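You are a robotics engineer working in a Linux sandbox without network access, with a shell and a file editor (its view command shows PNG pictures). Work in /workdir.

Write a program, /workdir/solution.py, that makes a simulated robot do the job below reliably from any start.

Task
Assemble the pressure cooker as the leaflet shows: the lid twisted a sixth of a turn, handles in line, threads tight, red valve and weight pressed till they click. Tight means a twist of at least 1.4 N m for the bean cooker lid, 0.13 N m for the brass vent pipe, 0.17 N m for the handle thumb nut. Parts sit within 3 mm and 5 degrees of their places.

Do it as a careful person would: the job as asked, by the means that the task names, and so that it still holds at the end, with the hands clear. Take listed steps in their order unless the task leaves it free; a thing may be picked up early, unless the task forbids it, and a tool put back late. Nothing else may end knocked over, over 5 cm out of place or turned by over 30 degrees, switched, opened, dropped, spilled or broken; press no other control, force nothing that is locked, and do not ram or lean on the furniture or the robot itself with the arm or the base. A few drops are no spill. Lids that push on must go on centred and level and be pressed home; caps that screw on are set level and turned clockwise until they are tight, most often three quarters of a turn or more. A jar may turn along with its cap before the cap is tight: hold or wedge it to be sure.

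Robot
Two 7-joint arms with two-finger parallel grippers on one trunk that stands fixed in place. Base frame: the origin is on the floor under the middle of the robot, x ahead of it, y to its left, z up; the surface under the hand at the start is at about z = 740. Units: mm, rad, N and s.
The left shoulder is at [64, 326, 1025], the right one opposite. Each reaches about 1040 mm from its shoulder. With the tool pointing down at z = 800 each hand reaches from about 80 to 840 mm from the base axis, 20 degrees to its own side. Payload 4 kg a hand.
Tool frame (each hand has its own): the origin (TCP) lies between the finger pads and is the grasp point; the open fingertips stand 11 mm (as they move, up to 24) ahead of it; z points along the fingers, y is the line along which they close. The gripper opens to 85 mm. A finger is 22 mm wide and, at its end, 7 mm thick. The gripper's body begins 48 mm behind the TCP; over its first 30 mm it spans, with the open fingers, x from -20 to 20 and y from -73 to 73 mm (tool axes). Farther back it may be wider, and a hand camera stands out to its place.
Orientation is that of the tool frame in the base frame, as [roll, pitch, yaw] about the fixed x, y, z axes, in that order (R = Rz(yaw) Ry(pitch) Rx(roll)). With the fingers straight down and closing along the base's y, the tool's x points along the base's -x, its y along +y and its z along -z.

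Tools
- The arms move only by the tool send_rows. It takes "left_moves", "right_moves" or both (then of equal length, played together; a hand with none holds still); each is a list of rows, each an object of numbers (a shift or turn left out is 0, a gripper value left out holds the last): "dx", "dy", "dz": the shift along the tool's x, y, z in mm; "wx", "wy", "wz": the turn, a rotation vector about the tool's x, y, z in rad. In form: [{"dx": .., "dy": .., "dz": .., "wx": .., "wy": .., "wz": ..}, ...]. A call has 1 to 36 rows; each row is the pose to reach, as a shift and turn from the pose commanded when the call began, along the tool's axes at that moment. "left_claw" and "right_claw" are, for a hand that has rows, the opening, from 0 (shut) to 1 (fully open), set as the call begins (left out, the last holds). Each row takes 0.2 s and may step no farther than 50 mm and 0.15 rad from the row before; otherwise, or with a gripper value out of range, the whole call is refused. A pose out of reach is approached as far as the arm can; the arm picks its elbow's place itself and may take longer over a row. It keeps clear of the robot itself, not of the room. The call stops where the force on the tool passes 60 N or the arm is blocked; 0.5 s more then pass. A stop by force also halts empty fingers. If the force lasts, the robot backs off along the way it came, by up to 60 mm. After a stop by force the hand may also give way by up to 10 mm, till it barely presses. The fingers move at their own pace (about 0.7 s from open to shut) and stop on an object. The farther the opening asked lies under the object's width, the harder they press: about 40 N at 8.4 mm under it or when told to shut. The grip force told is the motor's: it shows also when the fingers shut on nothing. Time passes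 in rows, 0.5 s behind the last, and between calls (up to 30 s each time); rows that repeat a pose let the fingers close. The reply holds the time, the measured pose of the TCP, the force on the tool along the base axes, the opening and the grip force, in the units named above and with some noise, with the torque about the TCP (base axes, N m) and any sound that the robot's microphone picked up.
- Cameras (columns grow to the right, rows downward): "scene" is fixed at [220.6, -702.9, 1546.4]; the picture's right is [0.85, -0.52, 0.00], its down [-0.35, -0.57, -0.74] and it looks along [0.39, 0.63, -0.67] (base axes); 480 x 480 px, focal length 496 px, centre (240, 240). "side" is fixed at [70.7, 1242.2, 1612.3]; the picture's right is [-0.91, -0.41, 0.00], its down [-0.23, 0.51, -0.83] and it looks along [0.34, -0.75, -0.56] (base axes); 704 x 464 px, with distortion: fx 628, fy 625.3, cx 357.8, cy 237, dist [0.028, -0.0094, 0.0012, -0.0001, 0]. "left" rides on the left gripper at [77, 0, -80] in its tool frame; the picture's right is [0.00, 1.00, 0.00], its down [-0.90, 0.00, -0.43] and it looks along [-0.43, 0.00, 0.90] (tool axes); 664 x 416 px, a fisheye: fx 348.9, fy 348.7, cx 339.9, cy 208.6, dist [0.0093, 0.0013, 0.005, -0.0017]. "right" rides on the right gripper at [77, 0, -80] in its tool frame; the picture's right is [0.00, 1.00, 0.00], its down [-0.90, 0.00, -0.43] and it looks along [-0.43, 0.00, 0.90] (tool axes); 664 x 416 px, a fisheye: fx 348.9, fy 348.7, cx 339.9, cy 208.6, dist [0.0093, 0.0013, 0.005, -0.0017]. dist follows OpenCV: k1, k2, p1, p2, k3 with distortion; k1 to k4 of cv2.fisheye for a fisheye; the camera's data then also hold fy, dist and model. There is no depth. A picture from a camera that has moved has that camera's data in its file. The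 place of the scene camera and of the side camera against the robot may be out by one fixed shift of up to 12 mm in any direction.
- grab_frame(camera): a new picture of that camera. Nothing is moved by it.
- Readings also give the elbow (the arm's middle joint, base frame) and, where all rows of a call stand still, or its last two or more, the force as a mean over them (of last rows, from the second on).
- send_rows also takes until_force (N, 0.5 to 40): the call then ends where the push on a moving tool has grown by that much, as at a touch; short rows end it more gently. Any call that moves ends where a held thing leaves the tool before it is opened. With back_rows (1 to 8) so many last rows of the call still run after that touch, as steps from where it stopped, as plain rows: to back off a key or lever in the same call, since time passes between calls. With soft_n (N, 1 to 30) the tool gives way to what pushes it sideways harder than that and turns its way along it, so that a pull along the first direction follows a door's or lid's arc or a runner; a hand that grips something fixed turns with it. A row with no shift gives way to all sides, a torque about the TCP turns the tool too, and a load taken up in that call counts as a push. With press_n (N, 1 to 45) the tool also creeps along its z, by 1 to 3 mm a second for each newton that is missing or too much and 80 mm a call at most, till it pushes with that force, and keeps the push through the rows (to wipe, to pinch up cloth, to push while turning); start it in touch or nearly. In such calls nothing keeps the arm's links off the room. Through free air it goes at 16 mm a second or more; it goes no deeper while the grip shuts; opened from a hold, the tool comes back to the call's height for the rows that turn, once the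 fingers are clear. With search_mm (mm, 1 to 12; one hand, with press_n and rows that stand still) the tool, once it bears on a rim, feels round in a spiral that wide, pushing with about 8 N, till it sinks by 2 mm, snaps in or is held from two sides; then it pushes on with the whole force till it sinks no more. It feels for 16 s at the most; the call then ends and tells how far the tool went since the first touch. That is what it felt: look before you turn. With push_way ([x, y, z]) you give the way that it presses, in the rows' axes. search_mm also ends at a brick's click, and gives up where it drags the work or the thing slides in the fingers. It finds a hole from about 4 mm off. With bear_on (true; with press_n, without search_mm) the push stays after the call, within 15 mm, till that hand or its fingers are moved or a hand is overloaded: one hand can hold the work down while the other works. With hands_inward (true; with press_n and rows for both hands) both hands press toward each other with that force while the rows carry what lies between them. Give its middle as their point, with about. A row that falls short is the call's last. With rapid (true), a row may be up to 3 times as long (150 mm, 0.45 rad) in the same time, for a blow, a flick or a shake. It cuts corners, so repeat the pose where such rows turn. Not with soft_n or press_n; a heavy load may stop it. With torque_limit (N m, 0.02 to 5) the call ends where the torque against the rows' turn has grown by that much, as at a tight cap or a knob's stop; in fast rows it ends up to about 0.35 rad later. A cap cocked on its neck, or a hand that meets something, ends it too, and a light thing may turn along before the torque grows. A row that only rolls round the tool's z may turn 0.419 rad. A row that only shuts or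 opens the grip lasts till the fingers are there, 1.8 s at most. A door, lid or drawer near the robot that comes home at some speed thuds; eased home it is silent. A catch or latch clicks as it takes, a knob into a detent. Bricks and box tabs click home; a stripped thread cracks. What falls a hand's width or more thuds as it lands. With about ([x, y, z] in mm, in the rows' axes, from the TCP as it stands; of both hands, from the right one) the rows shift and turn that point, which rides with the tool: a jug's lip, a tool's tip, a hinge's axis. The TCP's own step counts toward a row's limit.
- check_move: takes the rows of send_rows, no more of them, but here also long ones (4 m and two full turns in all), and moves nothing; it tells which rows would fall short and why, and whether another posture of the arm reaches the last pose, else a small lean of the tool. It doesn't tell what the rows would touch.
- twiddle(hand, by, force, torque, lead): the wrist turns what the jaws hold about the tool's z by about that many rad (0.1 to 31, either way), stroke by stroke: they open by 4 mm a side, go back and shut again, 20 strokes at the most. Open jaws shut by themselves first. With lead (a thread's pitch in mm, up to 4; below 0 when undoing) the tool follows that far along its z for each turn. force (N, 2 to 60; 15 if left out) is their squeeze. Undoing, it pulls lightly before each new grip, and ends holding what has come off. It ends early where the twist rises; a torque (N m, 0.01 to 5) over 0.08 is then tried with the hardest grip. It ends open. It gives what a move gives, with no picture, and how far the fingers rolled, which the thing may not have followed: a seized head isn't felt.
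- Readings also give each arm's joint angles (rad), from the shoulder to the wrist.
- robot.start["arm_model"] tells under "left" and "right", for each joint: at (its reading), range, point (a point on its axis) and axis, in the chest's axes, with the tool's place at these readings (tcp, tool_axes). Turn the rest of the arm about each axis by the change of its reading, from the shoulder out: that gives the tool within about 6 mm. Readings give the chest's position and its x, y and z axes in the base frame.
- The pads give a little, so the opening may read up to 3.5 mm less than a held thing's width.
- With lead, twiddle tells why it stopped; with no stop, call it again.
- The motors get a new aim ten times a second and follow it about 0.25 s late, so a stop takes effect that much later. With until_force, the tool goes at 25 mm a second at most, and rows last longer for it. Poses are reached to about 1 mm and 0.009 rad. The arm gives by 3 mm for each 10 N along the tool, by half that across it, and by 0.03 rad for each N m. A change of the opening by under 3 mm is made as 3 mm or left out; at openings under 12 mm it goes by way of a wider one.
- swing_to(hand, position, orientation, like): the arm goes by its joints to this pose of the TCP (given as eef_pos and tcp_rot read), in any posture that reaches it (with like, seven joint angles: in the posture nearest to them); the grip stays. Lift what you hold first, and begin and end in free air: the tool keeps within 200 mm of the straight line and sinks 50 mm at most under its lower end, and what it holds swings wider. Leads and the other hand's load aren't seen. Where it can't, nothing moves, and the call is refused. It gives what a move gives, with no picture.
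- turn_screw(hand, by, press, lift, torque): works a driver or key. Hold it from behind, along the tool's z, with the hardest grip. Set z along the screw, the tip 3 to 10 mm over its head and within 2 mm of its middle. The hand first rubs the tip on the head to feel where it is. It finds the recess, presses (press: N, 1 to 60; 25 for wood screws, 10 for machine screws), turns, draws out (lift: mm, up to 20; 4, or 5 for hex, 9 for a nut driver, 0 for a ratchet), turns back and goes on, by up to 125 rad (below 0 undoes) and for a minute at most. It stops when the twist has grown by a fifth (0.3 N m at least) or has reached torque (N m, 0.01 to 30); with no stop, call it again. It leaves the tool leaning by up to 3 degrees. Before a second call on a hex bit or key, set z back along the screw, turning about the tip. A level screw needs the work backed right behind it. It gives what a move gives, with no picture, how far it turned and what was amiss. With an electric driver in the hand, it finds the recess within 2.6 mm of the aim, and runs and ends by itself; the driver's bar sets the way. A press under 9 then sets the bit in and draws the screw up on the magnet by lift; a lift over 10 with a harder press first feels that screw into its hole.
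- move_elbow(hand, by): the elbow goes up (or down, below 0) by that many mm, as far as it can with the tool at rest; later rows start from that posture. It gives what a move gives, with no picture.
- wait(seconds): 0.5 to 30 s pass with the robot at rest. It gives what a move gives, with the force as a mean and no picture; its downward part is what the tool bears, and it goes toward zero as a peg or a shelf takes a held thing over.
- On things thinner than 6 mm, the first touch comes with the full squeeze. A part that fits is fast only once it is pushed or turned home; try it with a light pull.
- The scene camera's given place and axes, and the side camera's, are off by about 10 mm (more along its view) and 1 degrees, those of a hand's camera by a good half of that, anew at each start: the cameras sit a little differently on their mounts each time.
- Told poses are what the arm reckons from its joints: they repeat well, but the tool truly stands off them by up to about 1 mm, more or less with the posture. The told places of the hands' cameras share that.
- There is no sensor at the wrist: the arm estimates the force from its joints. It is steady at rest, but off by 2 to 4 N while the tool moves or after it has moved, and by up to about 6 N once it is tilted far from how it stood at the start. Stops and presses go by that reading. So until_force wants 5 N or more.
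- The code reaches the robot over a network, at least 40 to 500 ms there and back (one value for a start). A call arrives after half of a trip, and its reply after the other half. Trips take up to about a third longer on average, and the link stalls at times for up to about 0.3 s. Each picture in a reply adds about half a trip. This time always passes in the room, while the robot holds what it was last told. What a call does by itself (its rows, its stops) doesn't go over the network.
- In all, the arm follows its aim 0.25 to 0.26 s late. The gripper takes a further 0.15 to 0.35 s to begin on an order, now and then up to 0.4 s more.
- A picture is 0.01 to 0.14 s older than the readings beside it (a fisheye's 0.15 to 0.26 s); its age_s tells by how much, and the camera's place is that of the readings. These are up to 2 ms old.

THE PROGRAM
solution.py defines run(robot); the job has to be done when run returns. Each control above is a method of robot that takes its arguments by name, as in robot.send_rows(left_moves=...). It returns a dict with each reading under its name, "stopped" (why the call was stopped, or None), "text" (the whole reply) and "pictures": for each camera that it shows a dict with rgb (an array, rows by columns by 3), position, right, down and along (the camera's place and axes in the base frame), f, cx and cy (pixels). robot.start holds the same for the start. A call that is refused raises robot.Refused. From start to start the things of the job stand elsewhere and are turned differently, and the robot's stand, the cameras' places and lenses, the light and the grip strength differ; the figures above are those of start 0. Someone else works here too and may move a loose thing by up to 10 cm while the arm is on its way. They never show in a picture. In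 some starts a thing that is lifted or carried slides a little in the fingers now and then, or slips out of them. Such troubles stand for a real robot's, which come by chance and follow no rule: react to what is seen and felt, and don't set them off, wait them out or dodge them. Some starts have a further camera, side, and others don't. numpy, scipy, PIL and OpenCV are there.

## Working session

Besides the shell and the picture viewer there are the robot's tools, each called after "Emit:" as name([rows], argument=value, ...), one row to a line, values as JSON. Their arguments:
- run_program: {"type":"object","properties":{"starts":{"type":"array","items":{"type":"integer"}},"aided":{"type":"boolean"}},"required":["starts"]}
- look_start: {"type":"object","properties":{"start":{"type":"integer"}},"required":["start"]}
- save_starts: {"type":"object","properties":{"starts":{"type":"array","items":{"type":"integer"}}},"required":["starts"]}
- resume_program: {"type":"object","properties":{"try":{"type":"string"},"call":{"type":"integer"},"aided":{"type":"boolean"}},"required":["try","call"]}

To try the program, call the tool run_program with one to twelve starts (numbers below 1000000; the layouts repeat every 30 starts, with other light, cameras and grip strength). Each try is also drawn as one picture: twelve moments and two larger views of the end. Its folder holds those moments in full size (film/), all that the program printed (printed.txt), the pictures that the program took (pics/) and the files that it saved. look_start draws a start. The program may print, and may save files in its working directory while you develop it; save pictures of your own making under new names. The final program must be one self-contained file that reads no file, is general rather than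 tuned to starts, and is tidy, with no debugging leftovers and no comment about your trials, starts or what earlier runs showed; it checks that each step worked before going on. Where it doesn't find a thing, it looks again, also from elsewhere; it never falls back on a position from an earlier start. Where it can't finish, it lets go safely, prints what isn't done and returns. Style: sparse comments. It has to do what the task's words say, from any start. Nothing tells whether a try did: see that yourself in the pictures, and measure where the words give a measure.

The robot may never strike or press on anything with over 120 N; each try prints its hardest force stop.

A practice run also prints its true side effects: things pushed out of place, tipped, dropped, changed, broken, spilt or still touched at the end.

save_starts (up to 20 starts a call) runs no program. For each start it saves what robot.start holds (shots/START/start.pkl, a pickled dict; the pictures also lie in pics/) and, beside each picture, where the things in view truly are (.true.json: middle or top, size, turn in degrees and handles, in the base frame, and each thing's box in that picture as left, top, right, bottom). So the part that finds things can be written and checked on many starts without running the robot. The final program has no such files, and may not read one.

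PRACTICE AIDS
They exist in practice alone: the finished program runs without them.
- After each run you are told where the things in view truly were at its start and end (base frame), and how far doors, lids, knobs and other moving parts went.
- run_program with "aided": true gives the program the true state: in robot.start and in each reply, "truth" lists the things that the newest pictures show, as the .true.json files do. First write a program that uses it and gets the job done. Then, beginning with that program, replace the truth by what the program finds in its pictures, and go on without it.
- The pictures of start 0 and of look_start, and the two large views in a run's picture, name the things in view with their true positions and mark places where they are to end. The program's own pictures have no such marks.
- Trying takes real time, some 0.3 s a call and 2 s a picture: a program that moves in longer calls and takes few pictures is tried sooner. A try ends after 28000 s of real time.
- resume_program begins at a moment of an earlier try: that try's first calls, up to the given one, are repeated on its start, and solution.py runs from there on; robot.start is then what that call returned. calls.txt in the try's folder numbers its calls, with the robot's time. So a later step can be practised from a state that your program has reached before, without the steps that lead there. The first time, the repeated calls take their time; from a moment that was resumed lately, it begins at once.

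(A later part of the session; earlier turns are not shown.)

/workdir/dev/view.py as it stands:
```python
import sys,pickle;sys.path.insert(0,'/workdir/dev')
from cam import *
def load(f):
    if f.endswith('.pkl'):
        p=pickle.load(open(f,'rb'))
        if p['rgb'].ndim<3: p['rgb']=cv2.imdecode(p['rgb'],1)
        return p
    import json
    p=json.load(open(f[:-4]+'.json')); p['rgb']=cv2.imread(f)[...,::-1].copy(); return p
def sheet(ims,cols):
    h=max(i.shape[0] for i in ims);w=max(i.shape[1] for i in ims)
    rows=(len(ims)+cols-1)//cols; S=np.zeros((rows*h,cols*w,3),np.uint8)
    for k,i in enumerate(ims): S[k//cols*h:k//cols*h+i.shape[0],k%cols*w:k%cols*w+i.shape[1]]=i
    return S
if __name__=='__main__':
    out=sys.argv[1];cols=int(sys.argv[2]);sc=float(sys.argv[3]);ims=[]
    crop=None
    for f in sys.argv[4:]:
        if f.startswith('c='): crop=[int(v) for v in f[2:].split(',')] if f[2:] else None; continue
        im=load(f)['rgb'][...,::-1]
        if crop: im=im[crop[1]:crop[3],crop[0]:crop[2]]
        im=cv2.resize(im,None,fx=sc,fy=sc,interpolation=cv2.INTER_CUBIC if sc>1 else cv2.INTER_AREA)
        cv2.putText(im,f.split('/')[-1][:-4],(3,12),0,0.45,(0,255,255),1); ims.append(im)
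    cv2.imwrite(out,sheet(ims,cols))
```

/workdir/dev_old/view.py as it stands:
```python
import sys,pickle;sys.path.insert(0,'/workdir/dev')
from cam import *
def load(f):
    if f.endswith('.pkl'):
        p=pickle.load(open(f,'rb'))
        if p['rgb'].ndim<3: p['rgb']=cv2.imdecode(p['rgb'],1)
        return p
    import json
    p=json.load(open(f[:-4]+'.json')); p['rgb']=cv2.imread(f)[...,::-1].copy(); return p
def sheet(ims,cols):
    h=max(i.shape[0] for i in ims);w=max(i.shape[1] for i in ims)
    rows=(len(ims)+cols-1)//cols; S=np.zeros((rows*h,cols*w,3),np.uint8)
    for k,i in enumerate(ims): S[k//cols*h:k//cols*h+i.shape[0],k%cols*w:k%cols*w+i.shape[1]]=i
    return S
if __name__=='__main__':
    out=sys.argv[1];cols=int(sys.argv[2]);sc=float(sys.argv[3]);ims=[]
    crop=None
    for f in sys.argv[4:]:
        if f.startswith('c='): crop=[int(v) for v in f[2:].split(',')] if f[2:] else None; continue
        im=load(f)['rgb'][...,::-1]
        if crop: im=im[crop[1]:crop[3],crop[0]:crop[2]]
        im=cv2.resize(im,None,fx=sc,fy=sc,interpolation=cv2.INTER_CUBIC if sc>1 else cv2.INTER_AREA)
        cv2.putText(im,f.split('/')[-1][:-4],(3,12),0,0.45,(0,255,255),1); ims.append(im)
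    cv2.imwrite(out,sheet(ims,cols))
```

Emit:
run_program(starts=[215,218,221,222,223,224,225,226,227,228,229,230], aided=true)

```text
start 215: the program ran to its end; ended at 1559 s after 619 calls; force stops 0; side effects: none; picture: runs/062_start215/film.png
truly, at the start (base frame, mm): bean cooker pot middle [651.0, -19.0, 801.0], turned -96.0 degrees; cooker sealing ring middle [826.0, -387.0, 745.0], turned -123.0 degrees; cooker lid handle middle [432.0, 84.0, 749.0], turned -99.0 degrees; valve washer middle [451.0, -184.0, 759.0], turned -82.0 degrees; bean cooker lid middle [671.0, 408.0, 773.0], turned 115.0 degrees; handle thumb nut middle [602.0, -382.0, 746.0], turned 97.0 degrees; red safety valve middle [494.0, -446.0, 750.0], turned 27.0 degrees; brass vent pipe middle [439.0, -269.0, 759.0], turned 93.0 degrees; valve weight middle [863.0, -230.0, 759.0], turned 12.0 degrees; valve board middle [459.0, -239.0, 753.0], turned -82.0 degrees
truly, at the end (base frame, mm): bean cooker pot middle [569.0, -43.0, 801.0], turned -98.0 degrees; cooker sealing ring middle [578.0, 30.0, 862.0], turned -84.0 degrees; cooker lid handle middle [563.0, -123.0, 900.0], turned -96.0 degrees; valve washer middle [578.0, 29.0, 899.0], turned -118.0 degrees; bean cooker lid middle [575.0, -1.0, 888.0], turned -96.0 degrees; handle thumb nut middle [571.0, -46.0, 915.0], turned 117.0 degrees; red safety valve middle [584.0, 83.0, 897.0], turned 82.0 degrees; brass vent pipe middle [578.0, 28.0, 918.0], turned -1.0 degrees; valve weight middle [578.0, 28.0, 930.0], turned 137.0 degrees; valve board middle [459.0, -239.0, 753.0], turned -82.0 degrees
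#619 The cooker is assembled.
cpu 94 lid 1/-0/2 han 1/0 nut 1/1 val 1/0 was 1/1 pip 0/1 wei 0/0

start 218: the program ran to its end; ended at 1616 s after 635 calls; force stops 0; side effects: none; picture: runs/062_start218/film.png
truly, at the start (base frame, mm): bean cooker pot middle [738.0, -131.0, 801.0], turned -85.0 degrees; cooker sealing ring middle [744.0, -478.0, 745.0], turned -91.0 degrees; cooker lid handle middle [554.0, 3.0, 749.0], turned -110.0 degrees; valve washer middle [542.0, -323.0, 759.0], turned -88.0 degrees; bean cooker lid middle [727.0, 251.0, 773.0], turned 4.0 degrees; handle thumb nut middle [745.0, -382.0, 756.0], turned -79.0 degrees; red safety valve middle [519.0, -182.0, 750.0], turned 155.0 degrees; brass vent pipe middle [673.0, -491.0, 751.0], turned 43.0 degrees; valve weight middle [536.0, -514.0, 766.0], turned -47.0 degrees; valve board middle [544.0, -378.0, 753.0], turned -88.0 degrees
truly, at the end (base frame, mm): bean cooker pot middle [595.0, -35.0, 801.0], turned -83.0 degrees; cooker sealing ring middle [586.0, 35.0, 862.0], turned -44.0 degrees; cooker lid handle middle [606.0, -115.0, 900.0], turned -82.0 degrees; valve washer middle [586.0, 35.0, 899.0], turned -119.0 degrees; bean cooker lid middle [590.0, 7.0, 888.0], turned -83.0 degrees; handle thumb nut middle [596.0, -39.0, 915.0], turned -49.0 degrees; red safety valve middle [579.0, 90.0, 897.0], turned -130.0 degrees; brass vent pipe middle [586.0, 35.0, 918.0], turned 68.0 degrees; valve weight middle [586.0, 35.0, 930.0], turned 17.0 degrees; valve board middle [544.0, -378.0, 753.0], turned -88.0 degrees
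#467 the right arm row 9 (right hand): the held thing left the tool.
#635 The cooker is assembled.
cpu 101 lid 0/-0/0 han 1/0 nut 1/1 val 1/0 was 1/1 pip 1/1 wei 1/0

start 221: the program ran to its end; ended at 1466 s after 561 calls; force stops 0; side effects: none; picture: runs/062_start221/film.png
truly, at the start (base frame, mm): bean cooker pot middle [701.0, -138.0, 801.0], turned -85.0 degrees; cooker sealing ring middle [750.0, -581.0, 745.0], turned 79.0 degrees; cooker lid handle middle [513.0, -27.0, 749.0], turned 105.0 degrees; valve washer middle [529.0, -238.0, 759.0], turned -91.0 degrees; bean cooker lid middle [723.0, 208.0, 773.0], turned 87.0 degrees; handle thumb nut middle [547.0, -477.0, 746.0], turned -165.0 degrees; red safety valve middle [741.0, -382.0, 750.0], turned 148.0 degrees; brass vent pipe middle [580.0, -548.0, 749.0], turned -88.0 degrees; valve weight middle [793.0, -377.0, 756.0], turned -48.0 degrees
truly, at the end (base frame, mm): bean cooker pot middle [598.0, -51.0, 801.0], turned -67.0 degrees; cooker sealing ring middle [569.0, 14.0, 862.0], turned 132.0 degrees; cooker lid handle middle [630.0, -124.0, 900.0], turned -66.0 degrees; valve washer middle [571.0, 15.0, 899.0], turned -66.0 degrees; bean cooker lid middle [581.0, -12.0, 888.0], turned -67.0 degrees; handle thumb nut middle [599.0, -54.0, 915.0], turned -129.0 degrees; red safety valve middle [548.0, 65.0, 897.0], turned -164.0 degrees; brass vent pipe middle [570.0, 15.0, 918.0], turned 152.0 degrees; valve weight middle [570.0, 15.0, 930.0], turned -6.0 degrees; valve board middle [529.0, -293.0, 753.0], turned -91.0 degrees
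#561 The cooker is assembled.
cpu 85 lid 0/-0/0 han 0/0 nut 0/1 val 0/0 was 1/1 pip 0/1 wei 0/0

start 222: the program ran to its end; ended at 1595 s after 645 calls; force stops 0; side effects: none; picture: runs/062_start222/film.png
truly, at the start (base frame, mm): bean cooker pot middle [650.0, -132.0, 801.0], turned -90.0 degrees; cooker sealing ring middle [764.0, -524.0, 745.0], turned 0.0 degrees; cooker lid handle middle [500.0, 134.0, 749.0], turned 95.0 degrees; valve washer middle [515.0, -295.0, 759.0], turned -90.0 degrees; bean cooker lid middle [688.0, 234.0, 773.0], turned 109.0 degrees; handle thumb nut middle [625.0, -605.0, 746.0], turned 14.0 degrees; red safety valve middle [451.0, -351.0, 750.0], turned -156.0 degrees; brass vent pipe middle [449.0, -426.0, 749.0], turned -105.0 degrees; valve weight middle [707.0, -358.0, 756.0], turned 151.0 degrees; valve board middle [515.0, -350.0, 753.0], turned -90.0 degrees
truly, at the end (base frame, mm): bean cooker pot middle [579.0, -53.0, 801.0], turned -86.0 degrees; cooker sealing ring middle [575.0, 19.0, 862.0], turned 52.0 degrees; cooker lid handle middle [586.0, -133.0, 900.0], turned -85.0 degrees; valve washer middle [575.0, 19.0, 899.0], turned 1.0 degrees; bean cooker lid middle [576.0, -10.0, 888.0], turned -86.0 degrees; handle thumb nut middle [580.0, -56.0, 915.0], turned 77.0 degrees; red safety valve middle [571.0, 74.0, 897.0], turned -95.0 degrees; brass vent pipe middle [575.0, 19.0, 918.0], turned 87.0 degrees; valve weight middle [575.0, 19.0, 930.0], turned -170.0 degrees; valve board middle [515.0, -350.0, 753.0], turned -90.0 degrees
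#162 the left arm row 9 (left hand): the held thing left the tool.
#288 the left arm row 7 (left hand): the held thing left the tool.
#645 The cooker is assembled.
cpu 99 lid 1/-0/0 han 1/0 nut 1/1 val 1/0 was 1/1 pip 1/1 wei 1/0

start 223: the program ran to its end; ended at 2968 s after 1159 calls; force stops 0; side effects: pc weight on the floor; picture: runs/062_start223/film.png
truly, at the start (base frame, mm): bean cooker pot middle [695.0, -35.0, 801.0], turned -93.0 degrees; cooker sealing ring middle [696.0, -374.0, 745.0], turned -101.0 degrees; cooker lid handle middle [524.0, 179.0, 749.0], turned -104.0 degrees; valve washer middle [524.0, -151.0, 759.0], turned -91.0 degrees; bean cooker lid middle [729.0, 351.0, 773.0], turned 175.0 degrees; handle thumb nut middle [844.0, -392.0, 746.0], turned 26.0 degrees; red safety valve middle [620.0, -244.0, 750.0], turned -140.0 degrees; brass vent pipe middle [454.0, -406.0, 749.0], turned 94.0 degrees; valve weight middle [743.0, -296.0, 766.0], turned -177.0 degrees; valve board middle [523.0, -206.0, 753.0], turned -91.0 degrees
truly, at the end (base frame, mm): bean cooker pot middle [490.0, 36.0, 801.0], turned -105.0 degrees; cooker sealing ring middle [507.0, 106.0, 862.0], turned -52.0 degrees; cooker lid handle middle [468.0, -42.0, 900.0], turned -105.0 degrees; valve washer middle [507.0, 106.0, 899.0], turned -67.0 degrees; bean cooker lid middle [500.0, 77.0, 888.0], turned -105.0 degrees; handle thumb nut middle [489.0, 33.0, 915.0], turned 84.0 degrees; red safety valve middle [522.0, 159.0, 897.0], turned 27.0 degrees; brass vent pipe middle [508.0, 105.0, 918.0], turned -52.0 degrees; valve weight middle [253.0, -2214.0, 16.0], turned -20.0 degrees; valve board middle [523.0, -206.0,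 753.0], turned -91.0 degrees
#132 the right arm row 17 (right hand): the held thing left the tool.
#275 the left arm row 5 (left hand): the held thing left the tool.
#753 the weight was not found.
#801 the weight was not found.
#855 the weight was not found.
#903 the weight was not found.
#982 the weight was not found.
#1037 the weight was not found.
#1097 the weight was not found.
#1151 the weight was not found.
#1159 Not done: the weight, taking the hands away.
cpu 294 lid 1/-0/0 han 1/0 nut 1/1 val 1/0 was 1/1 pip 0/1 wei 2333/-914

start 224: the program ran to its end; ended at 1964 s after 717 calls; force stops 0; side effects: none; picture: runs/062_start224/film.png
truly, at the start (base frame, mm): bean cooker pot middle [721.0, 109.0, 801.0], turned -83.0 degrees; cooker sealing ring middle [812.0, -334.0, 745.0], turned -70.0 degrees; cooker lid handle middle [535.0, 220.0, 749.0], turned -99.0 degrees; valve washer middle [550.0, -84.0, 759.0], turned -90.0 degrees; bean cooker lid middle [758.0, 506.0, 773.0], turned -178.0 degrees; handle thumb nut middle [516.0, -20.0, 756.0], turned -65.0 degrees; red safety valve middle [634.0, -149.0, 750.0], turned -122.0 degrees; brass vent pipe middle [511.0, 59.0, 749.0], turned -10.0 degrees; valve weight middle [567.0, -249.0, 766.0], turned -59.0 degrees; valve board middle [550.0, -139.0, 753.0], turned -90.0 degrees
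truly, at the end (base frame, mm): bean cooker pot middle [603.0, 46.0, 801.0], turned -120.0 degrees; cooker sealing ring middle [639.0, 109.0, 862.0], turned -38.0 degrees; cooker lid handle middle [562.0, -23.0, 900.0], turned -120.0 degrees; valve washer middle [637.0, 109.0, 899.0], turned -3.0 degrees; bean cooker lid middle [624.0, 83.0, 888.0], turned -120.0 degrees; handle thumb nut middle [601.0, 43.0, 915.0], turned -59.0 degrees; red safety valve middle [666.0, 156.0, 897.0], turned -88.0 degrees; brass vent pipe middle [638.0, 108.0, 918.0], turned 7.0 degrees; valve weight middle [638.0, 108.0, 930.0], turned -4.0 degrees
#717 The cooker is assembled.
cpu 129 lid 0/-0/0 han 1/0 nut 0/1 val 0/0 was 2/1 pip 1/1 wei 1/0

start 225: the program ran to its end; ended at 1806 s after 672 calls; force stops 0; side effects: none; picture: runs/062_start225/film.png
truly, at the start (base frame, mm): bean cooker pot middle [626.0, 10.0, 801.0], turned -93.0 degrees; cooker sealing ring middle [678.0, -291.0, 745.0], turned -88.0 degrees; cooker lid handle middle [441.0, 236.0, 749.0], turned -95.0 degrees; valve washer middle [465.0, -145.0, 759.0], turned -90.0 degrees; bean cooker lid middle [635.0, 409.0, 773.0], turned 114.0 degrees; handle thumb nut middle [545.0, -277.0, 746.0], turned 148.0 degrees; red safety valve middle [402.0, -333.0, 750.0], turned 75.0 degrees; brass vent pipe middle [409.0, -9.0, 749.0], turned 41.0 degrees; valve weight middle [522.0, -389.0, 755.0], turned -30.0 degrees; valve board middle [465.0, -200.0, 753.0], turned -90.0 degrees
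truly, at the end (base frame, mm): bean cooker pot middle [557.0, -12.0, 801.0], turned -92.0 degrees; cooker sealing ring middle [559.0, 59.0, 862.0], turned -54.0 degrees; cooker lid handle middle [556.0, -92.0, 900.0], turned -91.0 degrees; valve washer middle [559.0, 60.0, 899.0], turned 144.0 degrees; bean cooker lid middle [559.0, 30.0, 888.0], turned -92.0 degrees; handle thumb nut middle [558.0, -16.0, 915.0], turned 170.0 degrees; red safety valve middle [561.0, 114.0, 897.0], turned 119.0 degrees; brass vent pipe middle [560.0, 59.0, 918.0], turned 53.0 degrees; valve weight middle [560.0, 59.0, 930.0], turned -143.0 degrees; valve board middle [465.0, -200.0, 753.0], turned -90.0 degrees
#575 the right arm row 4 (right hand): the held thing left the tool.
#672 The cooker is assembled.
cpu 97 lid 1/-0/0 han 0/0 nut 1/1 val 1/0 was 1/1 pip 0/1 wei 0/0

start 226: the program ran to its end; ended at 1583 s after 639 calls; force stops 0; side effects: none; picture: runs/062_start226/film.png
truly, at the start (base frame, mm): bean cooker pot middle [650.0, -32.0, 801.0], turned -90.0 degrees; cooker sealing ring middle [775.0, -358.0, 745.0], turned 168.0 degrees; cooker lid handle middle [540.0, 302.0, 749.0], turned 130.0 degrees; valve washer middle [509.0, -211.0, 759.0], turned -88.0 degrees; bean cooker lid middle [789.0, 418.0, 773.0], turned 12.0 degrees; handle thumb nut middle [723.0, -267.0, 752.0], turned -113.0 degrees; red safety valve middle [603.0, 182.0, 750.0], turned 132.0 degrees; brass vent pipe middle [717.0, -363.0, 749.0], turned 108.0 degrees; valve weight middle [602.0, -240.0, 756.0], turned -74.0 degrees; valve board middle [511.0, -266.0, 753.0], turned -88.0 degrees
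truly, at the end (base frame, mm): bean cooker pot middle [525.0, -54.0, 801.0], turned -93.0 degrees; cooker sealing ring middle [527.0, 17.0, 862.0], turned -149.0 degrees; cooker lid handle middle [520.0, -134.0, 900.0], turned -93.0 degrees; valve washer middle [528.0, 18.0, 899.0], turned -83.0 degrees; bean cooker lid middle [527.0, -12.0, 888.0], turned -93.0 degrees; handle thumb nut middle [524.0, -58.0, 915.0], turned -15.0 degrees; red safety valve middle [532.0, 72.0, 897.0], turned 52.0 degrees; brass vent pipe middle [528.0, 17.0, 918.0], turned 9.0 degrees; valve weight middle [528.0, 17.0, 930.0], turned -35.0 degrees; valve board middle [511.0, -266.0, 753.0], turned -88.0 degrees
#83 the left arm fell short.
#87 the left arm fell short.
#93 the left arm fell short.
#639 The cooker is assembled.
cpu 100 lid 0/-0/0 han 1/0 nut 1/1 val 1/0 was 1/1 pip 1/1 wei 1/0

start 227: the program ran to its end; ended at 1646 s after 613 calls; force stops 0; side effects: none; picture: runs/062_start227/film.png
truly, at the start (base frame, mm): bean cooker pot middle [652.0, 58.0, 801.0], turned -87.0 degrees; cooker sealing ring middle [821.0, -324.0, 745.0], turned 71.0 degrees; cooker lid handle middle [484.0, 283.0, 749.0], turned 177.0 degrees; valve washer middle [441.0, -105.0, 759.0], turned -87.0 degrees; bean cooker lid middle [665.0, 472.0, 773.0], turned 20.0 degrees; handle thumb nut middle [505.0, 104.0, 746.0], turned -111.0 degrees; red safety valve middle [431.0, 137.0, 750.0], turned 49.0 degrees; brass vent pipe middle [434.0, -256.0, 759.0], turned 179.0 degrees; valve weight middle [532.0, -223.0, 756.0], turned -25.0 degrees; valve board middle [444.0, -160.0, 753.0], turned -87.0 degrees
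truly, at the end (base frame, mm): bean cooker pot middle [595.0, -5.0, 801.0], turned -85.0 degrees; cooker sealing ring middle [588.0, 65.0, 862.0], turned 103.0 degrees; cooker lid handle middle [600.0, -85.0, 900.0], turned -86.0 degrees; valve washer middle [588.0, 66.0, 899.0], turned -80.0 degrees; bean cooker lid middle [591.0, 37.0, 888.0], turned -86.0 degrees; handle thumb nut middle [594.0, -8.0, 915.0], turned 14.0 degrees; red safety valve middle [584.0, 121.0, 897.0], turned 18.0 degrees; brass vent pipe middle [589.0, 66.0, 918.0], turned 60.0 degrees; valve weight middle [589.0, 66.0, 930.0], turned 25.0 degrees
#613 The cooker is assembled.
cpu 116 lid 0/-0/-1 han 0/0 nut 1/1 val 1/0 was 1/1 pip 0/1 wei 0/0

start 228: the program ran to its end; ended at 1568 s after 635 calls; force stops 0; side effects: none; picture: runs/062_start228/film.png
truly, at the start (base frame, mm): bean cooker pot middle [693.0, -136.0, 801.0], turned -84.0 degrees; cooker sealing ring middle [814.0, -526.0, 745.0], turned 16.0 degrees; cooker lid handle middle [523.0, 132.0, 749.0], turned -103.0 degrees; valve washer middle [495.0, -267.0, 759.0], turned -88.0 degrees; bean cooker lid middle [722.0, 290.0, 773.0], turned 6.0 degrees; handle thumb nut middle [495.0, -57.0, 746.0], turned -32.0 degrees; red safety valve middle [570.0, -380.0, 750.0], turned -22.0 degrees; brass vent pipe middle [452.0, -298.0, 752.0], turned 176.0 degrees; valve weight middle [779.0, -555.0, 756.0], turned 146.0 degrees; valve board middle [497.0, -322.0, 753.0], turned -88.0 degrees
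truly, at the end (base frame, mm): bean cooker pot middle [592.0, -52.0, 801.0], turned -82.0 degrees; cooker sealing ring middle [581.0, 18.0, 862.0], turned 70.0 degrees; cooker lid handle middle [605.0, -131.0, 900.0], turned -81.0 degrees; valve washer middle [583.0, 19.0, 899.0], turned -73.0 degrees; bean cooker lid middle [586.0, -10.0, 888.0], turned -81.0 degrees; handle thumb nut middle [593.0, -56.0, 915.0], turned 19.0 degrees; red safety valve middle [574.0, 73.0, 897.0], turned 28.0 degrees; brass vent pipe middle [582.0, 19.0, 918.0], turned 124.0 degrees; valve weight middle [582.0, 19.0, 930.0], turned -155.0 degrees; valve board middle [497.0, -322.0, 753.0], turned -88.0 degrees
#87 the right arm row 18 (right hand): the held thing left the tool.
#482 the right arm row 7 (right hand): the held thing left the tool.
#635 The cooker is assembled.
cpu 90 lid 1/-0/1 han 0/0 nut 1/1 val 1/0 was 2/1 pip 1/1 wei 1/0

start 229: the program ran to its end; ended at 1741 s after 667 calls; force stops 0; side effects: none; picture: runs/062_start229/film.png
truly, at the start (base frame, mm): bean cooker pot middle [707.0, 14.0, 801.0], turned -97.0 degrees; cooker sealing ring middle [719.0, -416.0, 745.0], turned -174.0 degrees; cooker lid handle middle [488.0, 107.0, 749.0], turned -85.0 degrees; valve washer middle [514.0, -121.0, 759.0], turned -92.0 degrees; bean cooker lid middle [692.0, 422.0, 773.0], turned 130.0 degrees; handle thumb nut middle [798.0, -255.0, 746.0], turned -38.0 degrees; red safety valve middle [492.0, -181.0, 760.0], turned -72.0 degrees; brass vent pipe middle [760.0, -301.0, 749.0], turned 69.0 degrees; valve weight middle [459.0, -95.0, 756.0], turned -172.0 degrees; valve board middle [513.0, -176.0, 753.0], turned -92.0 degrees
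truly, at the end (base frame, mm): bean cooker pot middle [599.0, 8.0, 801.0], turned -66.0 degrees; cooker sealing ring middle [570.0, 73.0, 862.0], turned -134.0 degrees; cooker lid handle middle [630.0, -65.0, 900.0], turned -66.0 degrees; valve washer middle [570.0, 74.0, 899.0], turned -77.0 degrees; bean cooker lid middle [582.0, 47.0, 888.0], turned -66.0 degrees; handle thumb nut middle [600.0, 5.0, 915.0], turned -8.0 degrees; red safety valve middle [548.0, 124.0, 897.0], turned -62.0 degrees; brass vent pipe middle [570.0, 73.0, 918.0], turned -55.0 degrees; valve weight middle [570.0, 73.0, 930.0], turned -127.0 degrees; valve board middle [513.0, -176.0, 753.0], turned -92.0 degrees
#667 The cooker is assembled.
cpu 94 lid 0/-0/0 han 2/0 nut 1/1 val 0/0 was 1/1 pip 1/1 wei 1/0

start 230: the program ran to its end; ended at 1567 s after 623 calls; force stops 0; side effects: none; picture: runs/062_start230/film.png
truly, at the start (base frame, mm): bean cooker pot middle [652.0, -18.0, 801.0], turned -89.0 degrees; cooker sealing ring middle [654.0, -430.0, 745.0], turned -95.0 degrees; cooker lid handle middle [472.0, 19.0, 749.0], turned -74.0 degrees; valve washer middle [453.0, -290.0, 759.0], turned -95.0 degrees; bean cooker lid middle [658.0, 378.0, 773.0], turned 58.0 degrees; handle thumb nut middle [712.0, -355.0, 756.0], turned 32.0 degrees; red safety valve middle [444.0, -122.0, 750.0], turned 83.0 degrees; brass vent pipe middle [450.0, -413.0, 759.0], turned -87.0 degrees; valve weight middle [540.0, -372.0, 756.0], turned -82.0 degrees; valve board middle [448.0, -345.0, 753.0], turned -95.0 degrees; pressure cooker leaflet middle [905.0, -144.0, 873.0], turned -89.0 degrees
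truly, at the end (base frame, mm): bean cooker pot middle [585.0, -37.0, 801.0], turned -86.0 degrees; cooker sealing ring middle [579.0, 34.0, 862.0], turned -47.0 degrees; cooker lid handle middle [591.0, -117.0, 900.0], turned -85.0 degrees; valve washer middle [580.0, 35.0, 899.0], turned -78.0 degrees; bean cooker lid middle [582.0, 5.0, 888.0], turned -86.0 degrees; handle thumb nut middle [585.0, -41.0, 915.0], turned 101.0 degrees; red safety valve middle [575.0, 89.0, 897.0], turned 105.0 degrees; brass vent pipe middle [580.0, 34.0, 918.0], turned 26.0 degrees; valve weight middle [580.0, 34.0, 930.0], turned -42.0 degrees; valve board middle [448.0, -345.0, 753.0], turned -95.0 degrees
#623 The cooker is assembled.
cpu 102 lid 0/-0/0 han 1/0 nut 0/1 val 1/0 was 1/1 pip 0/1 wei 0/0
```

```bash
cd /workdir; S=1 W=200 dev/L 062 223 0 760 | grep -v "miss\|wrench" | head -130
```

```text
== survey  [#0 t0.0]
== sweep  [#14 t29.0]
   examine lid: [757.4 347.8 740.3] yaw 174.5 tilt 0.0 err [-0.5 -0.6  0.3] -0.5 [#38 t78.8]
   examine ring: [ 694.3 -373.3  739.1] yaw -0.0 tilt 0.0 err [-1.7  0.7 -0.9] 101.0 [#46 t99.4]
   pot: [696.1  36.  739.9] yaw -92.7 tilt 0.0 err [-2.7 -0.4  0.4] 0.3
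   lid: [757.4 347.8 740.3] yaw 174.5 tilt 0.0 err [-0.5 -0.6  0.3] -0.5
   ring: [ 694.3 -373.3  739.1] yaw -0.0 tilt 0.0 err [-1.7  0.7 -0.9] 101.0
   board: [ 520.6 -206.5  741. ] yaw -90.5 tilt 0.0 err [-2.4 -0.5  1. ] 0.5
   handle: [541.4 253.6 740.4] yaw -103.9 tilt 0.0 err [-1.1  0.4  0.4] 0.1
   weight: [ 740.3 -295.6  750.3] yaw -154.9 tilt 0.0 err [-2.7  0.4  0.2]
   valve: [ 617.4 -244.8  761.5] yaw 77.0 tilt 180.0 err [-2.6 -0.8  1.4]
   pipe: [ 454.1 -423.4  751.7] yaw 90.0 tilt 85.3 err [-0.4  0.   3.3]
   washer: [ 521.1 -151.6  760.1] yaw -103.4 tilt 0.0 err [-2.9 -0.6  2.5]
   nut: [ 841.2 -391.5  739.9] yaw 20.0 tilt 0.0 err [-2.8  0.5 -0.2]
== place_pot  [#46 t99.4]
   plan_pot [514.1 101.  740. ] yaw -107.7 tilt 0.0 ['handle']
== shift handle [#46 t99.4]
   examine handle: [541.9 254.1 740.3] yaw -103.7 tilt 0.0 err [-0.6  0.9  0.3] 0.3 [#55 t136.1]
   grip handle left [522.8 175.4 763.7] yaw -103.7 tilt 180.0 w29.8 o45.8 final False gap 29.9 held [-80.9  -0.   23.2] yaw 0.1 tilt 179.6 [#62 t153.5]
   load [-80.3  -0.   22.5] yaw 0.0 tilt 179.5 err [-0.8  0.4  0.9] 0.4 [#64 t155.7]
== put left [#64 t155.7]
   examine pot: [697.5  37.2 740.2] yaw -92.7 tilt 0.0 err [-1.3  0.8  0.7] 0.3 [#76 t184.7]
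   grip pot left [603.6  41.7 853.6] yaw -92.7 tilt 180.0 w15 o31 final False gap 15.6 held [ -0.  -94.  114.5] yaw 0.2 tilt 179.3 [#83 t201.2]
   examine pot: [514.1 101.2 740.9] yaw -106.6 tilt 0.5 err [ 0.2 -0.1  1.4] 0.4 [#95 t232.2]
   plan_pot [514.1 101.2 740. ] yaw -106.6 tilt 0.0 ['washer']
== shift washer [#95 t232.2]
   examine washer: [ 522.1 -150.9  757.7] yaw -156.3 tilt 0.0 err [-1.9  0.1  0. ] [#104 t257.6]
   grip washer right [ 522.1 -150.9  783.8] yaw 15.0 tilt 180.0 w22.4 o38.4 final False gap 21.9 held [-0.2  0.  19.2] yaw 171.2 tilt 180.0 [#111 t274.6]
== put right [#112 t276.8]
== seal  [#118 t290.6]
== shift weight [#118 t290.6]
   examine weight: [ 741.6 -295.5  749.2] yaw 158.7 tilt 0.0 err [-1.4  0.5 -0.9] [#124 t308.1]
   grip weight right [ 736.7 -296.2  784.4] yaw 8.7 tilt 180.0 w31.6 o47.6 final False gap 31.6 held [ 4.9  0.  35.8] yaw -150.2 tilt 180.0 [#130 t323.8]
== put right [#131 t326.0]
Setback: the right arm was stopped: row 17: the held thing left the tool; the commanded pose is now the measured one.
== recover  [#132 t330.1]
== seal  [#139 t341.9]
   examine ring: [ 694.4 -373.4  739.1] yaw -0.0 tilt 0.0 err [-1.6  0.6 -0.9] 101.0 [#145 t356.8]
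   grip ring right [ 613.9 -326.9  766. ] yaw 60.0 tilt 180.0 w10 o26 final True gap 10.0 held [-0.2 93.  27.1] yaw 60.1 tilt 179.8 [#152 t372.6]
   examine pot: [512.2 100.8 739.5] yaw -106.5 tilt 0.5 err [-1.7 -0.6  0. ] 0.5 [#159 t388.7]
   load [ 0.4 92.7 31.5] yaw 60.1 tilt 177.0 err [-0.8 -0.6  3.8] 97.2 [#162 t396.9]
   load [ 0.3 91.8 30.6] yaw 60.1 tilt 175.7 err [-1.8 -0.9  4.8] 97.4 [#164 t399.5]
   examine pot: [512.3 100.6 739.1] yaw -106.4 tilt 0.5 err [-1.6 -0.8 -0.4] 0.6 [#177 t423.7]
== close  [#177 t423.7]
== set_lid  [#177 t423.7]
   examine pot: [514.  101.2 740.3] yaw -106.7 tilt 0.5 err [ 0.  -0.2  0.8] 0.3 [#186 t445.7]
   examine lid: [757.6 347.8 740.3] yaw 174.5 tilt 0.0 err [-0.2 -0.7  0.3] -0.5 [#192 t459.4]
   grip lid left [757.6 347.8 807.9] yaw -20.5 tilt 180.0 w7.2 o23.2 final True gap 7.1 held [ 0.   0.  68.5] yaw 165.1 tilt 179.9 [#198 t472.9]
   load [ 0.2 -0.1 67.9] yaw 166.2 tilt 179.7 err [-0.5  0.1  1.2] 0.3 [#202 t482.8]
   feel -> 1.2 [#206 t490.3]
   examine lid: [513.3 102.4 857.4] yaw -46.5 tilt 0.0 err [-0.9  0.2  0.4] 0.5 [#215 t508.5]
   closed 59.9 pot err [0.8 0.  0.8] -0.4
== twist_lid  [#215 t508.5]
   examine lid: [507.1 104.7 856.4] yaw -105.1 tilt 0.0 err [-0.4  0.7  1.4] -0.1 [#260 t604.0]
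   closed -0.3 pot err [-0.2  0.8  0.7] 0.2
== mount handle [#260 t604.0]
== insert handle [#260 t604.0]
   examine handle: [487.9 339.1 740.1] yaw -29.8 tilt 0.0 err [-0.9 -0.1  0.1] 0.2 [#266 t618.1]
   grip handle left [513.9 324.2 766.3] yaw -29.8 tilt 180.0 w29.8 o45.8 final True gap 29.9 held [-29.7   0.   26.1] yaw -0.1 tilt 179.9 [#272 t630.3]
   load [-29.2  -0.   25.3] yaw 0.1 tilt 179.8 err [-0.  -0.1  1.4] 0.0 [#274 t632.5]
Setback: the left arm was stopped: row 5: the held thing left the tool; the commanded pose is now the measured one.
== recover  [#275 t634.9]
== mount handle [#282 t647.0]
== insert handle [#282 t647.0]
   examine handle: [487.  335.1 739. ] yaw -29.8 tilt 0.0 err [-0.7 -0.2 -1. ] 0.2 [#288 t661.7]
   grip handle left [513.1 320.2 765.2] yaw 150.2 tilt 180.0 w29.8 o45.8 final True gap 29.9 held [30.  -0.  26.2] yaw -179.9 tilt 179.6 [#294 t674.1]
   load [30.1 -0.1 25.6] yaw 179.9 tilt 179.7 err [-1.1 -0.2 -0.7] 0.3 [#296 t676.3]
   examine lid: [507.  104.7 856. ] yaw -105.1 tilt 0.0 err [-0.5  0.7  1. ] -0.1 [#303 t693.4]
   load [30.1 -0.1 25.4] yaw 179.9 tilt 179.4 err [0.1 0.  1.2] -0.6 [#306 t704.1]
   feel -> 0.6 [#311 t716.0]
   examine lid: [507.2 104.7 856. ] yaw -105.0 tilt 0.0 err [-0.4  0.7  1. ] 0.0 [#320 t732.9]
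== mount nut [#320 t732.9]
== insert nut [#320 t732.9]
   examine nut: [ 842.4 -391.8  738.2] yaw 42.6 tilt 0.0 err [-1.6  0.2 -1.9] [#329 t758.0]
   grip nut right [ 834.  -391.5  764.8] yaw -2.4 tilt 170.0 w24.4 o40.4 final False gap 24.5 held [ 4.2 -0.  27.6] yaw -45.1 tilt 170.1 [#335 t772.2]
== put right [#336 t774.4]
   examine nut: [ 615.6 -419.9  739. ] yaw 40.6 tilt 0.0 err [-1.4  0.1 -1.1] [#348 t801.8]
   grip nut right [ 615.6 -419.9  765.6] yaw -4.4 tilt 180.0 w24.4 o40.4 final True gap 23.6 held [ 0.3  0.  27. ] yaw -44.9 tilt 179.8 [#354 t814.8]
   examine lid: [505.7 104.2 855.1] yaw -104.8 tilt 0.0 err [-1.8  0.2  0.1] 0.2 [#362 t833.8]
   load [ 0.3  0.  27. ] yaw -44.9 tilt 179.8 err [-1.1 -0.7 -1.5] [#364 t840.7]
   feel -> 5.7 [#368 t848.4]
   examine lid: [505.2 104.4 855.1] yaw -104.9 tilt 0.0 err [-2.3 -0.6  0.1] 0.1 [#378 t914.5]
== tighten nut [#378 t914.5]
   examine lid: [507.4 105.2 856.3] yaw -105.3 tilt 0.0 err [-0.1  0.2  1.3] -0.3 [#429 t1141.2]
== mount valve [#429 t1141.2]
== insert valve [#429 t1141.2]
   examine valve: NONE leads ['[ 636.1 -314.7  759.1] yaw -178.9 tilt 180.0'] guess [ 617.4 -244.8  761.5] yaw 77.0 tilt 180.0 true c[637.0, -315.0, 750.0] s[18.0, 18.0, 20.0] yaw -143.0 [#438 t1166.9
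   examine valve: [ 635.5 -314.4  758.3] yaw -77.5 tilt 180.0 err [-1.5  0.6 -1.8] [#444 t1179.7]
   grip valve right [ 644.2 -323.8  766. ] yaw -47.5 tilt 145.0 w17.5 o33.5 final False gap 18.0 held [-6.2 -0.  13.5] yaw 35.3 tilt 35.1 [#451 t1196.9]
== put right [#452 t1199.1]
   examine valve: [ 613.2 -431.1  748.7] yaw 8.9 tilt 94.0 err [-0.8  0.1 -1.2] [#465 t1229.9]
   grip valve right [ 613.2 -405.5  764.7] yaw 90.1 tilt 140.0 w17.5 o33.5 final False gap 18.0 held [-8.9 -0.  28.9] yaw 143.0 tilt 126.2 [#472 t1248.3]
== put right [#473 t1250.4]
   examine valve: [ 599.4 -434.4  739.9] yaw 41.3 tilt 0.0 err [-1.6  0.6 -0. ] [#486 t1279.9]
   grip valve right [ 599.4 -434.4  773.7] yaw -3.7 tilt 180.0 w17.5 o33.5 final True gap 17.7 held [ 0.3  0.  34.5] yaw -45.0 tilt 179.9 [#492 t1293.2]
   examine lid: [506.5 104.2 855.3] yaw -105.0 tilt 0.0 err [-1.  -0.8  0.3] 0.0 [#500 t1313.4]
   load [ 0.3 -0.  34.6] yaw -45.0 tilt 179.9 err [-1.1 -0.7 -0.3] [#502 t1320.4]
   feel -> 5.8 [#506 t1327.3]
== press right [#506 t1327.3]
   examine lid: [506.4 103.9 855.3] yaw -104.9 tilt 0.0 err [-1.1 -1.1  0.3] 0.1 [#518 t1352.5]
== mount washer [#518 t1352.5]
== insert washer [#518 t1352.5]
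   examine washer: [ 524.8 -494.3  739.2] yaw 158.8 tilt 0.0 err [-1.2  0.7 -0.4] [#525 t1371.0]
   grip washer right [ 524.8 -494.3  765.4] yaw -21.2 tilt 180.0 w22.4 o38.4 final True gap 21.9 held [-0.9  0.  23.8] yaw 179.9 tilt 179.9 [#532 t1386.0]
   examine lid: [506.3 104.5 854.8] yaw -104.9 tilt 0.0 err [-1.2 -0.5 -0.2] 0.1 [#540 t1406.0]
   load [-0.9  0.  23.9] yaw 179.9 tilt 179.9 err [-1.4 -0.3 -1.5] [#542 t1413.5]
   feel -> -0.2 [#546 t1421.3]
   examine lid: [505.9 104.3 855. ] yaw -105.0 tilt 0.0 err [-1.6 -0.7  0. ] 0.0 [#555 t1440.8]
== mount pipe [#555 t1440.8]
== insert pipe [#555 t1440.8]
   examine pipe: [ 454.2 -423.5  749. ] yaw 66.8 tilt 89.7 err [-0.3  0.1  0. ] [#561 t1457.8]
   grip pipe right [ 452.4 -399.7  765. ] yaw 94.2 tilt 145.0 w19 o35 final False gap 21.9 held [-10.2   0.   27.5] yaw 0.3 tilt 125.3 [#567 t1469.8]
== put right [#568 t1472.0]
   examine pipe: [ 539.3 -450.5  739. ] yaw 7.2 tilt 0.0 err [-1.7  0.5 -1. ] [#581 t1501.1]
   grip pipe right [ 539.3 -450.5  765.9] yaw -7.8 tilt 180.0 w19 o35 final True gap 21.2 held [-0.1  0.  27.3] yaw -14.7 tilt 179.6 [#587 t1514.5]
   examine lid: [506.  104.1 855. ] yaw -104.9 tilt 0.0 err [-1.5 -0.9 -0. ] 0.1 [#595 t1534.5]
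   load [-0.1  0.  27.1] yaw -14.7 tilt 179.6 err [-1.  -0.9 -0.8] [#597 t1542.3]
   feel -> 5.1 [#601 t1548.9]
   examine lid: [505.9 105.  855. ] yaw -104.6 tilt 0.0 err [-1.6 -1.  -0. ] 0.4 [#611 t1612.8]
== tighten pipe [#611 t1612.8]
   examine lid: [507.5 105.3 856.4] yaw -105.0 tilt 0.0 err [-0.   0.3  1.4] 0.0 [#664 t1784.5]
== mount weight [#664 t1784.5]
== insert weight [#664 t1784.5]
   examine weight: NONE leads [] guess [ 495.2 -599.8  740. ] yaw 120.2 tilt 0.0 true c[253.0, -2214.0, 16.0] s[32.0, 32.0, 32.0] yaw -20.0 [#673 t1810.0]
== sweep  [#673 t1810.0]
   examine weight: NONE leads ['[457.2 -23.1 771.1] yaw 77.5 tilt 133.1', '[463.5 -14.2 771.3] yaw -77.3 tilt 128.3', '[451.1 -64.  774.1] yaw 25.9 tilt 153.3'] guess [488.6  33.  920.4] yaw 67.8 tilt
   examine weight: NONE leads [] guess [457.2 -23.1 771.1] yaw 77.5 tilt 133.1 true c[253.0, -2214.0, 16.0] s[32.0, 32.0, 32.0] yaw -20.0 [#709 t1901.2]
   examine weight: NONE leads [] guess [463.5 -14.2 771.3] yaw -77.3 tilt 128.3 true c[253.0, -2214.0, 16.0] s[32.0, 32.0, 32.0] yaw -20.0 [#715 t1915.3]
== sweep  [#715 t1915.3]
   examine weight: NONE leads [] guess [ 440.9 -652.4  749.5] yaw -78.4 tilt 53.4 true c[253.0, -2214.0, 16.0] s[32.0, 32.0, 32.0] yaw -20.0 [#741 t1978.6]
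```

```bash
cd /workdir; W=200 dev/L 062 226 70 104
```

```text
  #70 159.0 send l {'claw': 1.0} p[636.2,96.0,1012.7] F[-0.1,0.4,0.1] M[-0.05,0.2,-0.13] g85.3/0.0 
  #71 look left
  #72 163.1 send l {'claw': 1.0} p[636.2,95.5,1012.7] F[0.9,2.5,1.8] M[-0.27,0.34,-0.08] g85.3/0.1 
  #73 look left
  #74 167.3 send l {'claw': 1.0} p[636.7,95.9,1013.0] F[-1.4,1.6,0.5] M[-0.08,-0.05,-0.03] g85.3/0.0 
  #75 look left
   examine pot: [649.9  39.2 740.5] yaw -68.6 tilt 0.0 err [-0.1 -0.3  1. ] 21.4 [#75 t167.3]
  #76 171.8 send l {'claw': 0.36} p[716.1,98.0,899.4] F[-1.2,2.2,0.5] M[-0.33,-0.17,-0.2] g31.3/0.1 
  #77 look left
  #78 173.4 send l  p[725.3,94.8,878.7] F[-0.4,1.7,0.4] M[-0.24,0.11,-0.05] g31.3/0.0 
  #79 175.8 send l {'until_force': 9} p[725.8,95.1,853.7] F[-1.2,1.9,1.2] M[-0.24,-0.1,-0.02] g31.3/0.1 
  #80 177.0 send l {'claw': 0.0} p[725.4,95.0,853.8] F[-0.2,-0.3,0.9] M[-0.38,0.26,0.07] g14.8/37.7 
  #81 177.9 send l  p[725.3,95.2,853.8] F[-0.1,0.1,1.7] M[-0.41,0.4,0.07] g14.8/37.9 
   grip pot left [725.5  95.1 854. ] yaw 126.4 tilt 180.0 w15 o31 final False gap 14.8 held [  1.  -94.  114.5] yaw -164.8 tilt 179.1 [#81 t177.9]
  #82 182.6 send l {'until_force': 25} p[725.6,55.8,854.4] F[2.7,0.4,2.7] M[-0.2,0.49,0.21] g14.8/38.4 
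  #83 185.3 send l {'until_force': 25} p[721.1,40.2,854.3] F[3.9,2.8,2.1] M[-0.69,0.83,0.28] g14.8/38.4 left hand out of reach,approached as far as the arm can: row 8 (row 8: joint 4 at its end (1 is 
Setback: the left arm fell short.
== recover  [#83 t185.3]
  #84 186.3 send l  p[721.0,40.5,854.0] F[4.1,2.9,2.5] M[-0.69,0.83,0.27] g14.8/38.2 
  #85 188.3 send l {'claw': 0.35} p[719.2,41.9,852.7] F[-0.6,0.6,0.7] M[-0.13,0.06,0.0] g29.9/0.0 
  #86 189.2 send l  p[719.3,41.8,852.9] F[-0.6,0.7,0.8] M[-0.14,0.07,-0.01] g29.9/0.1 
  #87 192.2 send l  p[687.1,74.6,911.9] F[1.4,0.5,-0.5] M[0.06,0.33,-0.12] g29.9/0.1 
Setback: the left arm fell short.
== recover  [#87 t192.2]
  #88 193.2 send l  p[687.1,74.6,911.7] F[1.4,0.5,-0.5] M[0.06,0.33,-0.11] g29.9/0.0 
  #89 194.4 send l {'claw': 0.52} p[687.1,74.6,911.7] F[1.3,0.6,-0.5] M[0.04,0.32,-0.12] g43.9/0.1 
  #90 195.4 send l  p[687.1,74.6,911.7] F[1.4,0.5,-0.5] M[0.03,0.35,-0.11] g43.9/0.1 
  #91 197.7 send l  p[681.7,78.2,971.8] F[-0.3,1.1,0.0] M[-0.12,0.06,-0.04] g43.9/0.0 
  #92 198.7 send r  p[430.0,-459.9,1079.7] F[-1.0,0.3,1.1] M[-0.01,-0.06,-0.29] g36.7/0.0 
  #93 202.9 send l  p[409.3,446.2,1078.0] F[-0.5,1.5,1.9] M[-0.35,-0.09,-0.13] g43.9/0.1 
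Setback: the left arm fell short.
== recover  [#93 t202.9]
  #94 203.9 send l  p[409.3,446.1,1077.9] F[-0.6,1.5,1.8] M[-0.36,-0.09,-0.12] g43.9/0.0 
  #95 204.9 send l {'claw': 0.68} p[409.3,446.1,1077.9] F[-0.6,1.6,1.8] M[-0.38,-0.09,-0.14] g58.0/0.0 
  #96 205.9 send l  p[409.3,446.1,1077.9] F[-0.6,1.6,1.8] M[-0.37,-0.09,-0.11] g58.0/0.1 
  #97 208.1 send l  p[406.9,445.0,1137.4] F[0.0,0.2,-0.4] M[-0.13,0.14,-0.1] g58.0/0.0 
  #98 209.0 send r  p[430.1,-460.0,1079.7] F[-1.3,-0.9,1.2] M[0.11,-0.19,-0.27] g36.7/0.1 
  #99 210.8 send l  p[429.8,460.0,1079.9] F[-0.1,1.2,0.8] M[-0.13,0.04,0.05] g58.0/0.1 
  #100 212.7 swin l  p[430.3,460.4,1080.1] F[0.5,1.6,-0.3] M[-0.09,0.03,-0.03] g58.0/0.1 
== place_pot  [#100 t212.7]
   plan_pot [536.4  12.2 740. ] yaw -95.8 tilt 0.0 []
  #101 218.1 send l {'claw': 1.0} p[582.9,39.7,1021.0] F[-1.4,3.3,-0.5] M[-0.48,-0.04,-0.05] g85.3/0.2 
  #102 219.9 send l {'claw': 1.0} p[610.4,-34.5,1010.6] F[1.2,2.3,0.1] M[-0.14,0.21,-0.16] g85.3/0.0 
  #103 look left
  #104 224.0 send l {'claw': 1.0} p[609.8,-34.3,1010.2] F[-0.4,0.7,1.1] M[-0.15,0.08,0.0] g85.3/0.1 
```

```bash
cd /workdir; W=200 dev/L 062 223 129 140; S=1 W=200 dev/L 062 226 0 125; python3 dev/view.py /tmp/a.png 3 0.9 runs/062_start226/v0071.pkl runs/062_start226/v0073.pkl runs/062_start226/v0075.pkl runs/062_start226/v0020.pkl runs/062_start226/v0024.pkl runs/062_start226/v0026.pkl
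```

```text
  #129 322.6 send r {'claw': 0.0} p[736.9,-296.5,785.0] F[0.9,2.0,1.8] M[-0.29,0.11,-0.07] g31.6/33.0 
  #130 323.8 send r  p[736.9,-296.5,785.0] F[0.9,2.1,1.4] M[-0.3,0.09,-0.07] g31.6/33.3 
   grip weight right [ 736.7 -296.2  784.4] yaw 8.7 tilt 180.0 w31.6 o47.6 final False gap 31.6 held [ 4.9  0.  35.8] yaw -150.2 tilt 180.0 [#130 t323.8]
  #131 326.0 send r  p[736.8,-296.0,829.5] F[-0.2,0.7,-1.8] M[-0.2,-0.12,-0.02] g31.6/32.2 
== put right [#131 t326.0]
  #132 330.1 send r  p[491.0,-597.6,811.5] F[0.4,2.7,0.8] M[-0.59,-0.16,0.04] g0.0/26.8 row 17: the held thing left the tool; the commanded pose is now the measured one
Setback: the right arm was stopped: row 17: the held thing left the tool; the commanded pose is now the measured one.
== recover  [#132 t330.1]
  #133 331.3 send l  p[430.4,460.1,1080.3] F[1.5,0.5,1.0] M[0.08,0.15,-0.19] g85.2/0.0 heard: thud,thud,thud,thud
  #134 332.5 send r  p[491.1,-597.5,811.5] F[0.3,2.7,0.5] M[-0.59,-0.17,0.05] g0.0/26.4 heard: thud,thud,thud
  #135 333.9 send r {'claw': 0.35} p[491.1,-597.5,811.5] F[0.3,2.5,0.5] M[-0.56,-0.16,0.04] g29.9/0.1 
  #136 335.1 send r  p[491.1,-597.5,811.5] F[0.3,2.7,0.6] M[-0.59,-0.17,0.04] g29.9/0.2 
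  #137 337.6 send r  p[491.3,-597.7,871.8] F[-1.2,0.7,-1.8] M[-0.12,-0.42,0.01] g29.9/0.0 
  #138 340.4 send r  p[429.3,-459.6,1080.2] F[-1.1,-0.5,0.0] M[-0.01,-0.22,0.03] g29.9/0.0 
  #139 341.9 swin r  p[429.4,-459.8,1080.1] F[-0.4,-0.9,0.6] M[0.1,-0.32,0.11] g29.9/0.0 
== seal  [#139 t341.9]
  #140 347.5 send r {'claw': 1.0} p[694.3,-373.4,898.0] F[-0.1,-0.4,-0.4] M[-0.19,-0.11,-0.12] g85.2/0.1 
== survey  [#0 t0.0]
== sweep  [#14 t25.7]
   examine lid: [760.5 411.5 740.5] yaw 11.6 tilt 0.0 err [-0.2 -0.4  0.5] -0.4 [#38 t69.5]
   examine ring: [ 774.3 -358.3  739.2] yaw -0.0 tilt 0.0 err [-0.7 -0.3 -0.8] -168.0 [#46 t89.0]
   pot: [650.5  38.8 740.7] yaw 119.9 tilt 0.0 err [ 0.5 -0.7  1.2] -150.1
   lid: [760.5 411.5 740.5] yaw 11.6 tilt 0.0 err [-0.2 -0.4  0.5] -0.4
   ring: [ 774.3 -358.3  739.2] yaw -0.0 tilt 0.0 err [-0.7 -0.3 -0.8] -168.0
   board: [ 509.2 -266.4  740.9] yaw -88.3 tilt 0.0 err [-1.8 -0.4  0.9] -0.3
   handle: [589.4 243.  738.8] yaw 130.1 tilt 0.0 err [ 0.2 -0.4 -1.2] 0.1
   weight: [ 600.7 -240.3  741.1] yaw 38.3 tilt 0.0 err [-1.3 -0.3  1. ]
   valve: [602.3 181.5 739.8] yaw 42.1 tilt 0.0 err [-0.7 -0.5 -0.1]
   pipe: [ 720.7 -379.4  749.4] yaw -171.3 tilt 89.8 err [ 1.4 -0.7  0.4]
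   washer: [ 507.4 -211.2  760.4] yaw 40.2 tilt 0.0 err [-1.6 -0.2  2.7]
   nut: [ 723.5 -269.9  748. ] yaw 128.6 tilt 37.9 err [-1.7  0.   0.7]
== place_pot  [#46 t89.0]
   plan_pot [546.5 -52.2 740. ] yaw 119.9 tilt 0.0 ['washer']
== shift washer [#46 t89.0]
   examine washer: [ 507.9 -211.2  757.4] yaw -53.2 tilt 0.0 err [-1.1 -0.2 -0.3] [#52 t119.3]
   grip washer right [ 507.9 -211.2  783.5] yaw 15.0 tilt 180.0 w22.4 o38.4 final False gap 22.0 held [-0.   0.  19.3] yaw 68.6 tilt 179.9 [#59 t135.2]
== put right [#60 t137.2]
   examine pot: [649.9  39.2 740.5] yaw -68.6 tilt 0.0 err [-0.1 -0.3  1. ] 21.4 [#75 t167.3]
   grip pot left [725.5  95.1 854. ] yaw 126.4 tilt 180.0 w15 o31 final False gap 14.8 held [  1.  -94.  114.5] yaw -164.8 tilt 179.1 [#81 t177.9]
Setback: the left arm fell short.
== recover  [#83 t185.3]
Setback: the left arm fell short.
== recover  [#87 t192.2]
Setback: the left arm fell short.
== recover  [#93 t202.9]
== place_pot  [#100 t212.7]
   plan_pot [536.4  12.2 740. ] yaw -95.8 tilt 0.0 []
   examine pot: NONE leads ['[601.2  68.7 739.8] yaw -115.6 tilt 0.0'] guess [627.4  25.2 740. ] yaw -95.8 tilt 0.0 true c[571.0, 4.0, 801.0] s[347.0, 204.0, 123.0] yaw -115.0 [#107 t228.1]
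   examine pot: [601.1  68.9 739.8] yaw -115.4 tilt 0.0 err [-0.1  0.1  0.3] -0.4 [#113 t239.0]
   grip pot left [507.4  61.4 853.2] yaw -85.4 tilt 180.0 w15 o31 final False gap 15.1 held [  1.5 -94.  114. ] yaw 30.4 tilt 179.4 [#119 t248.8]
```

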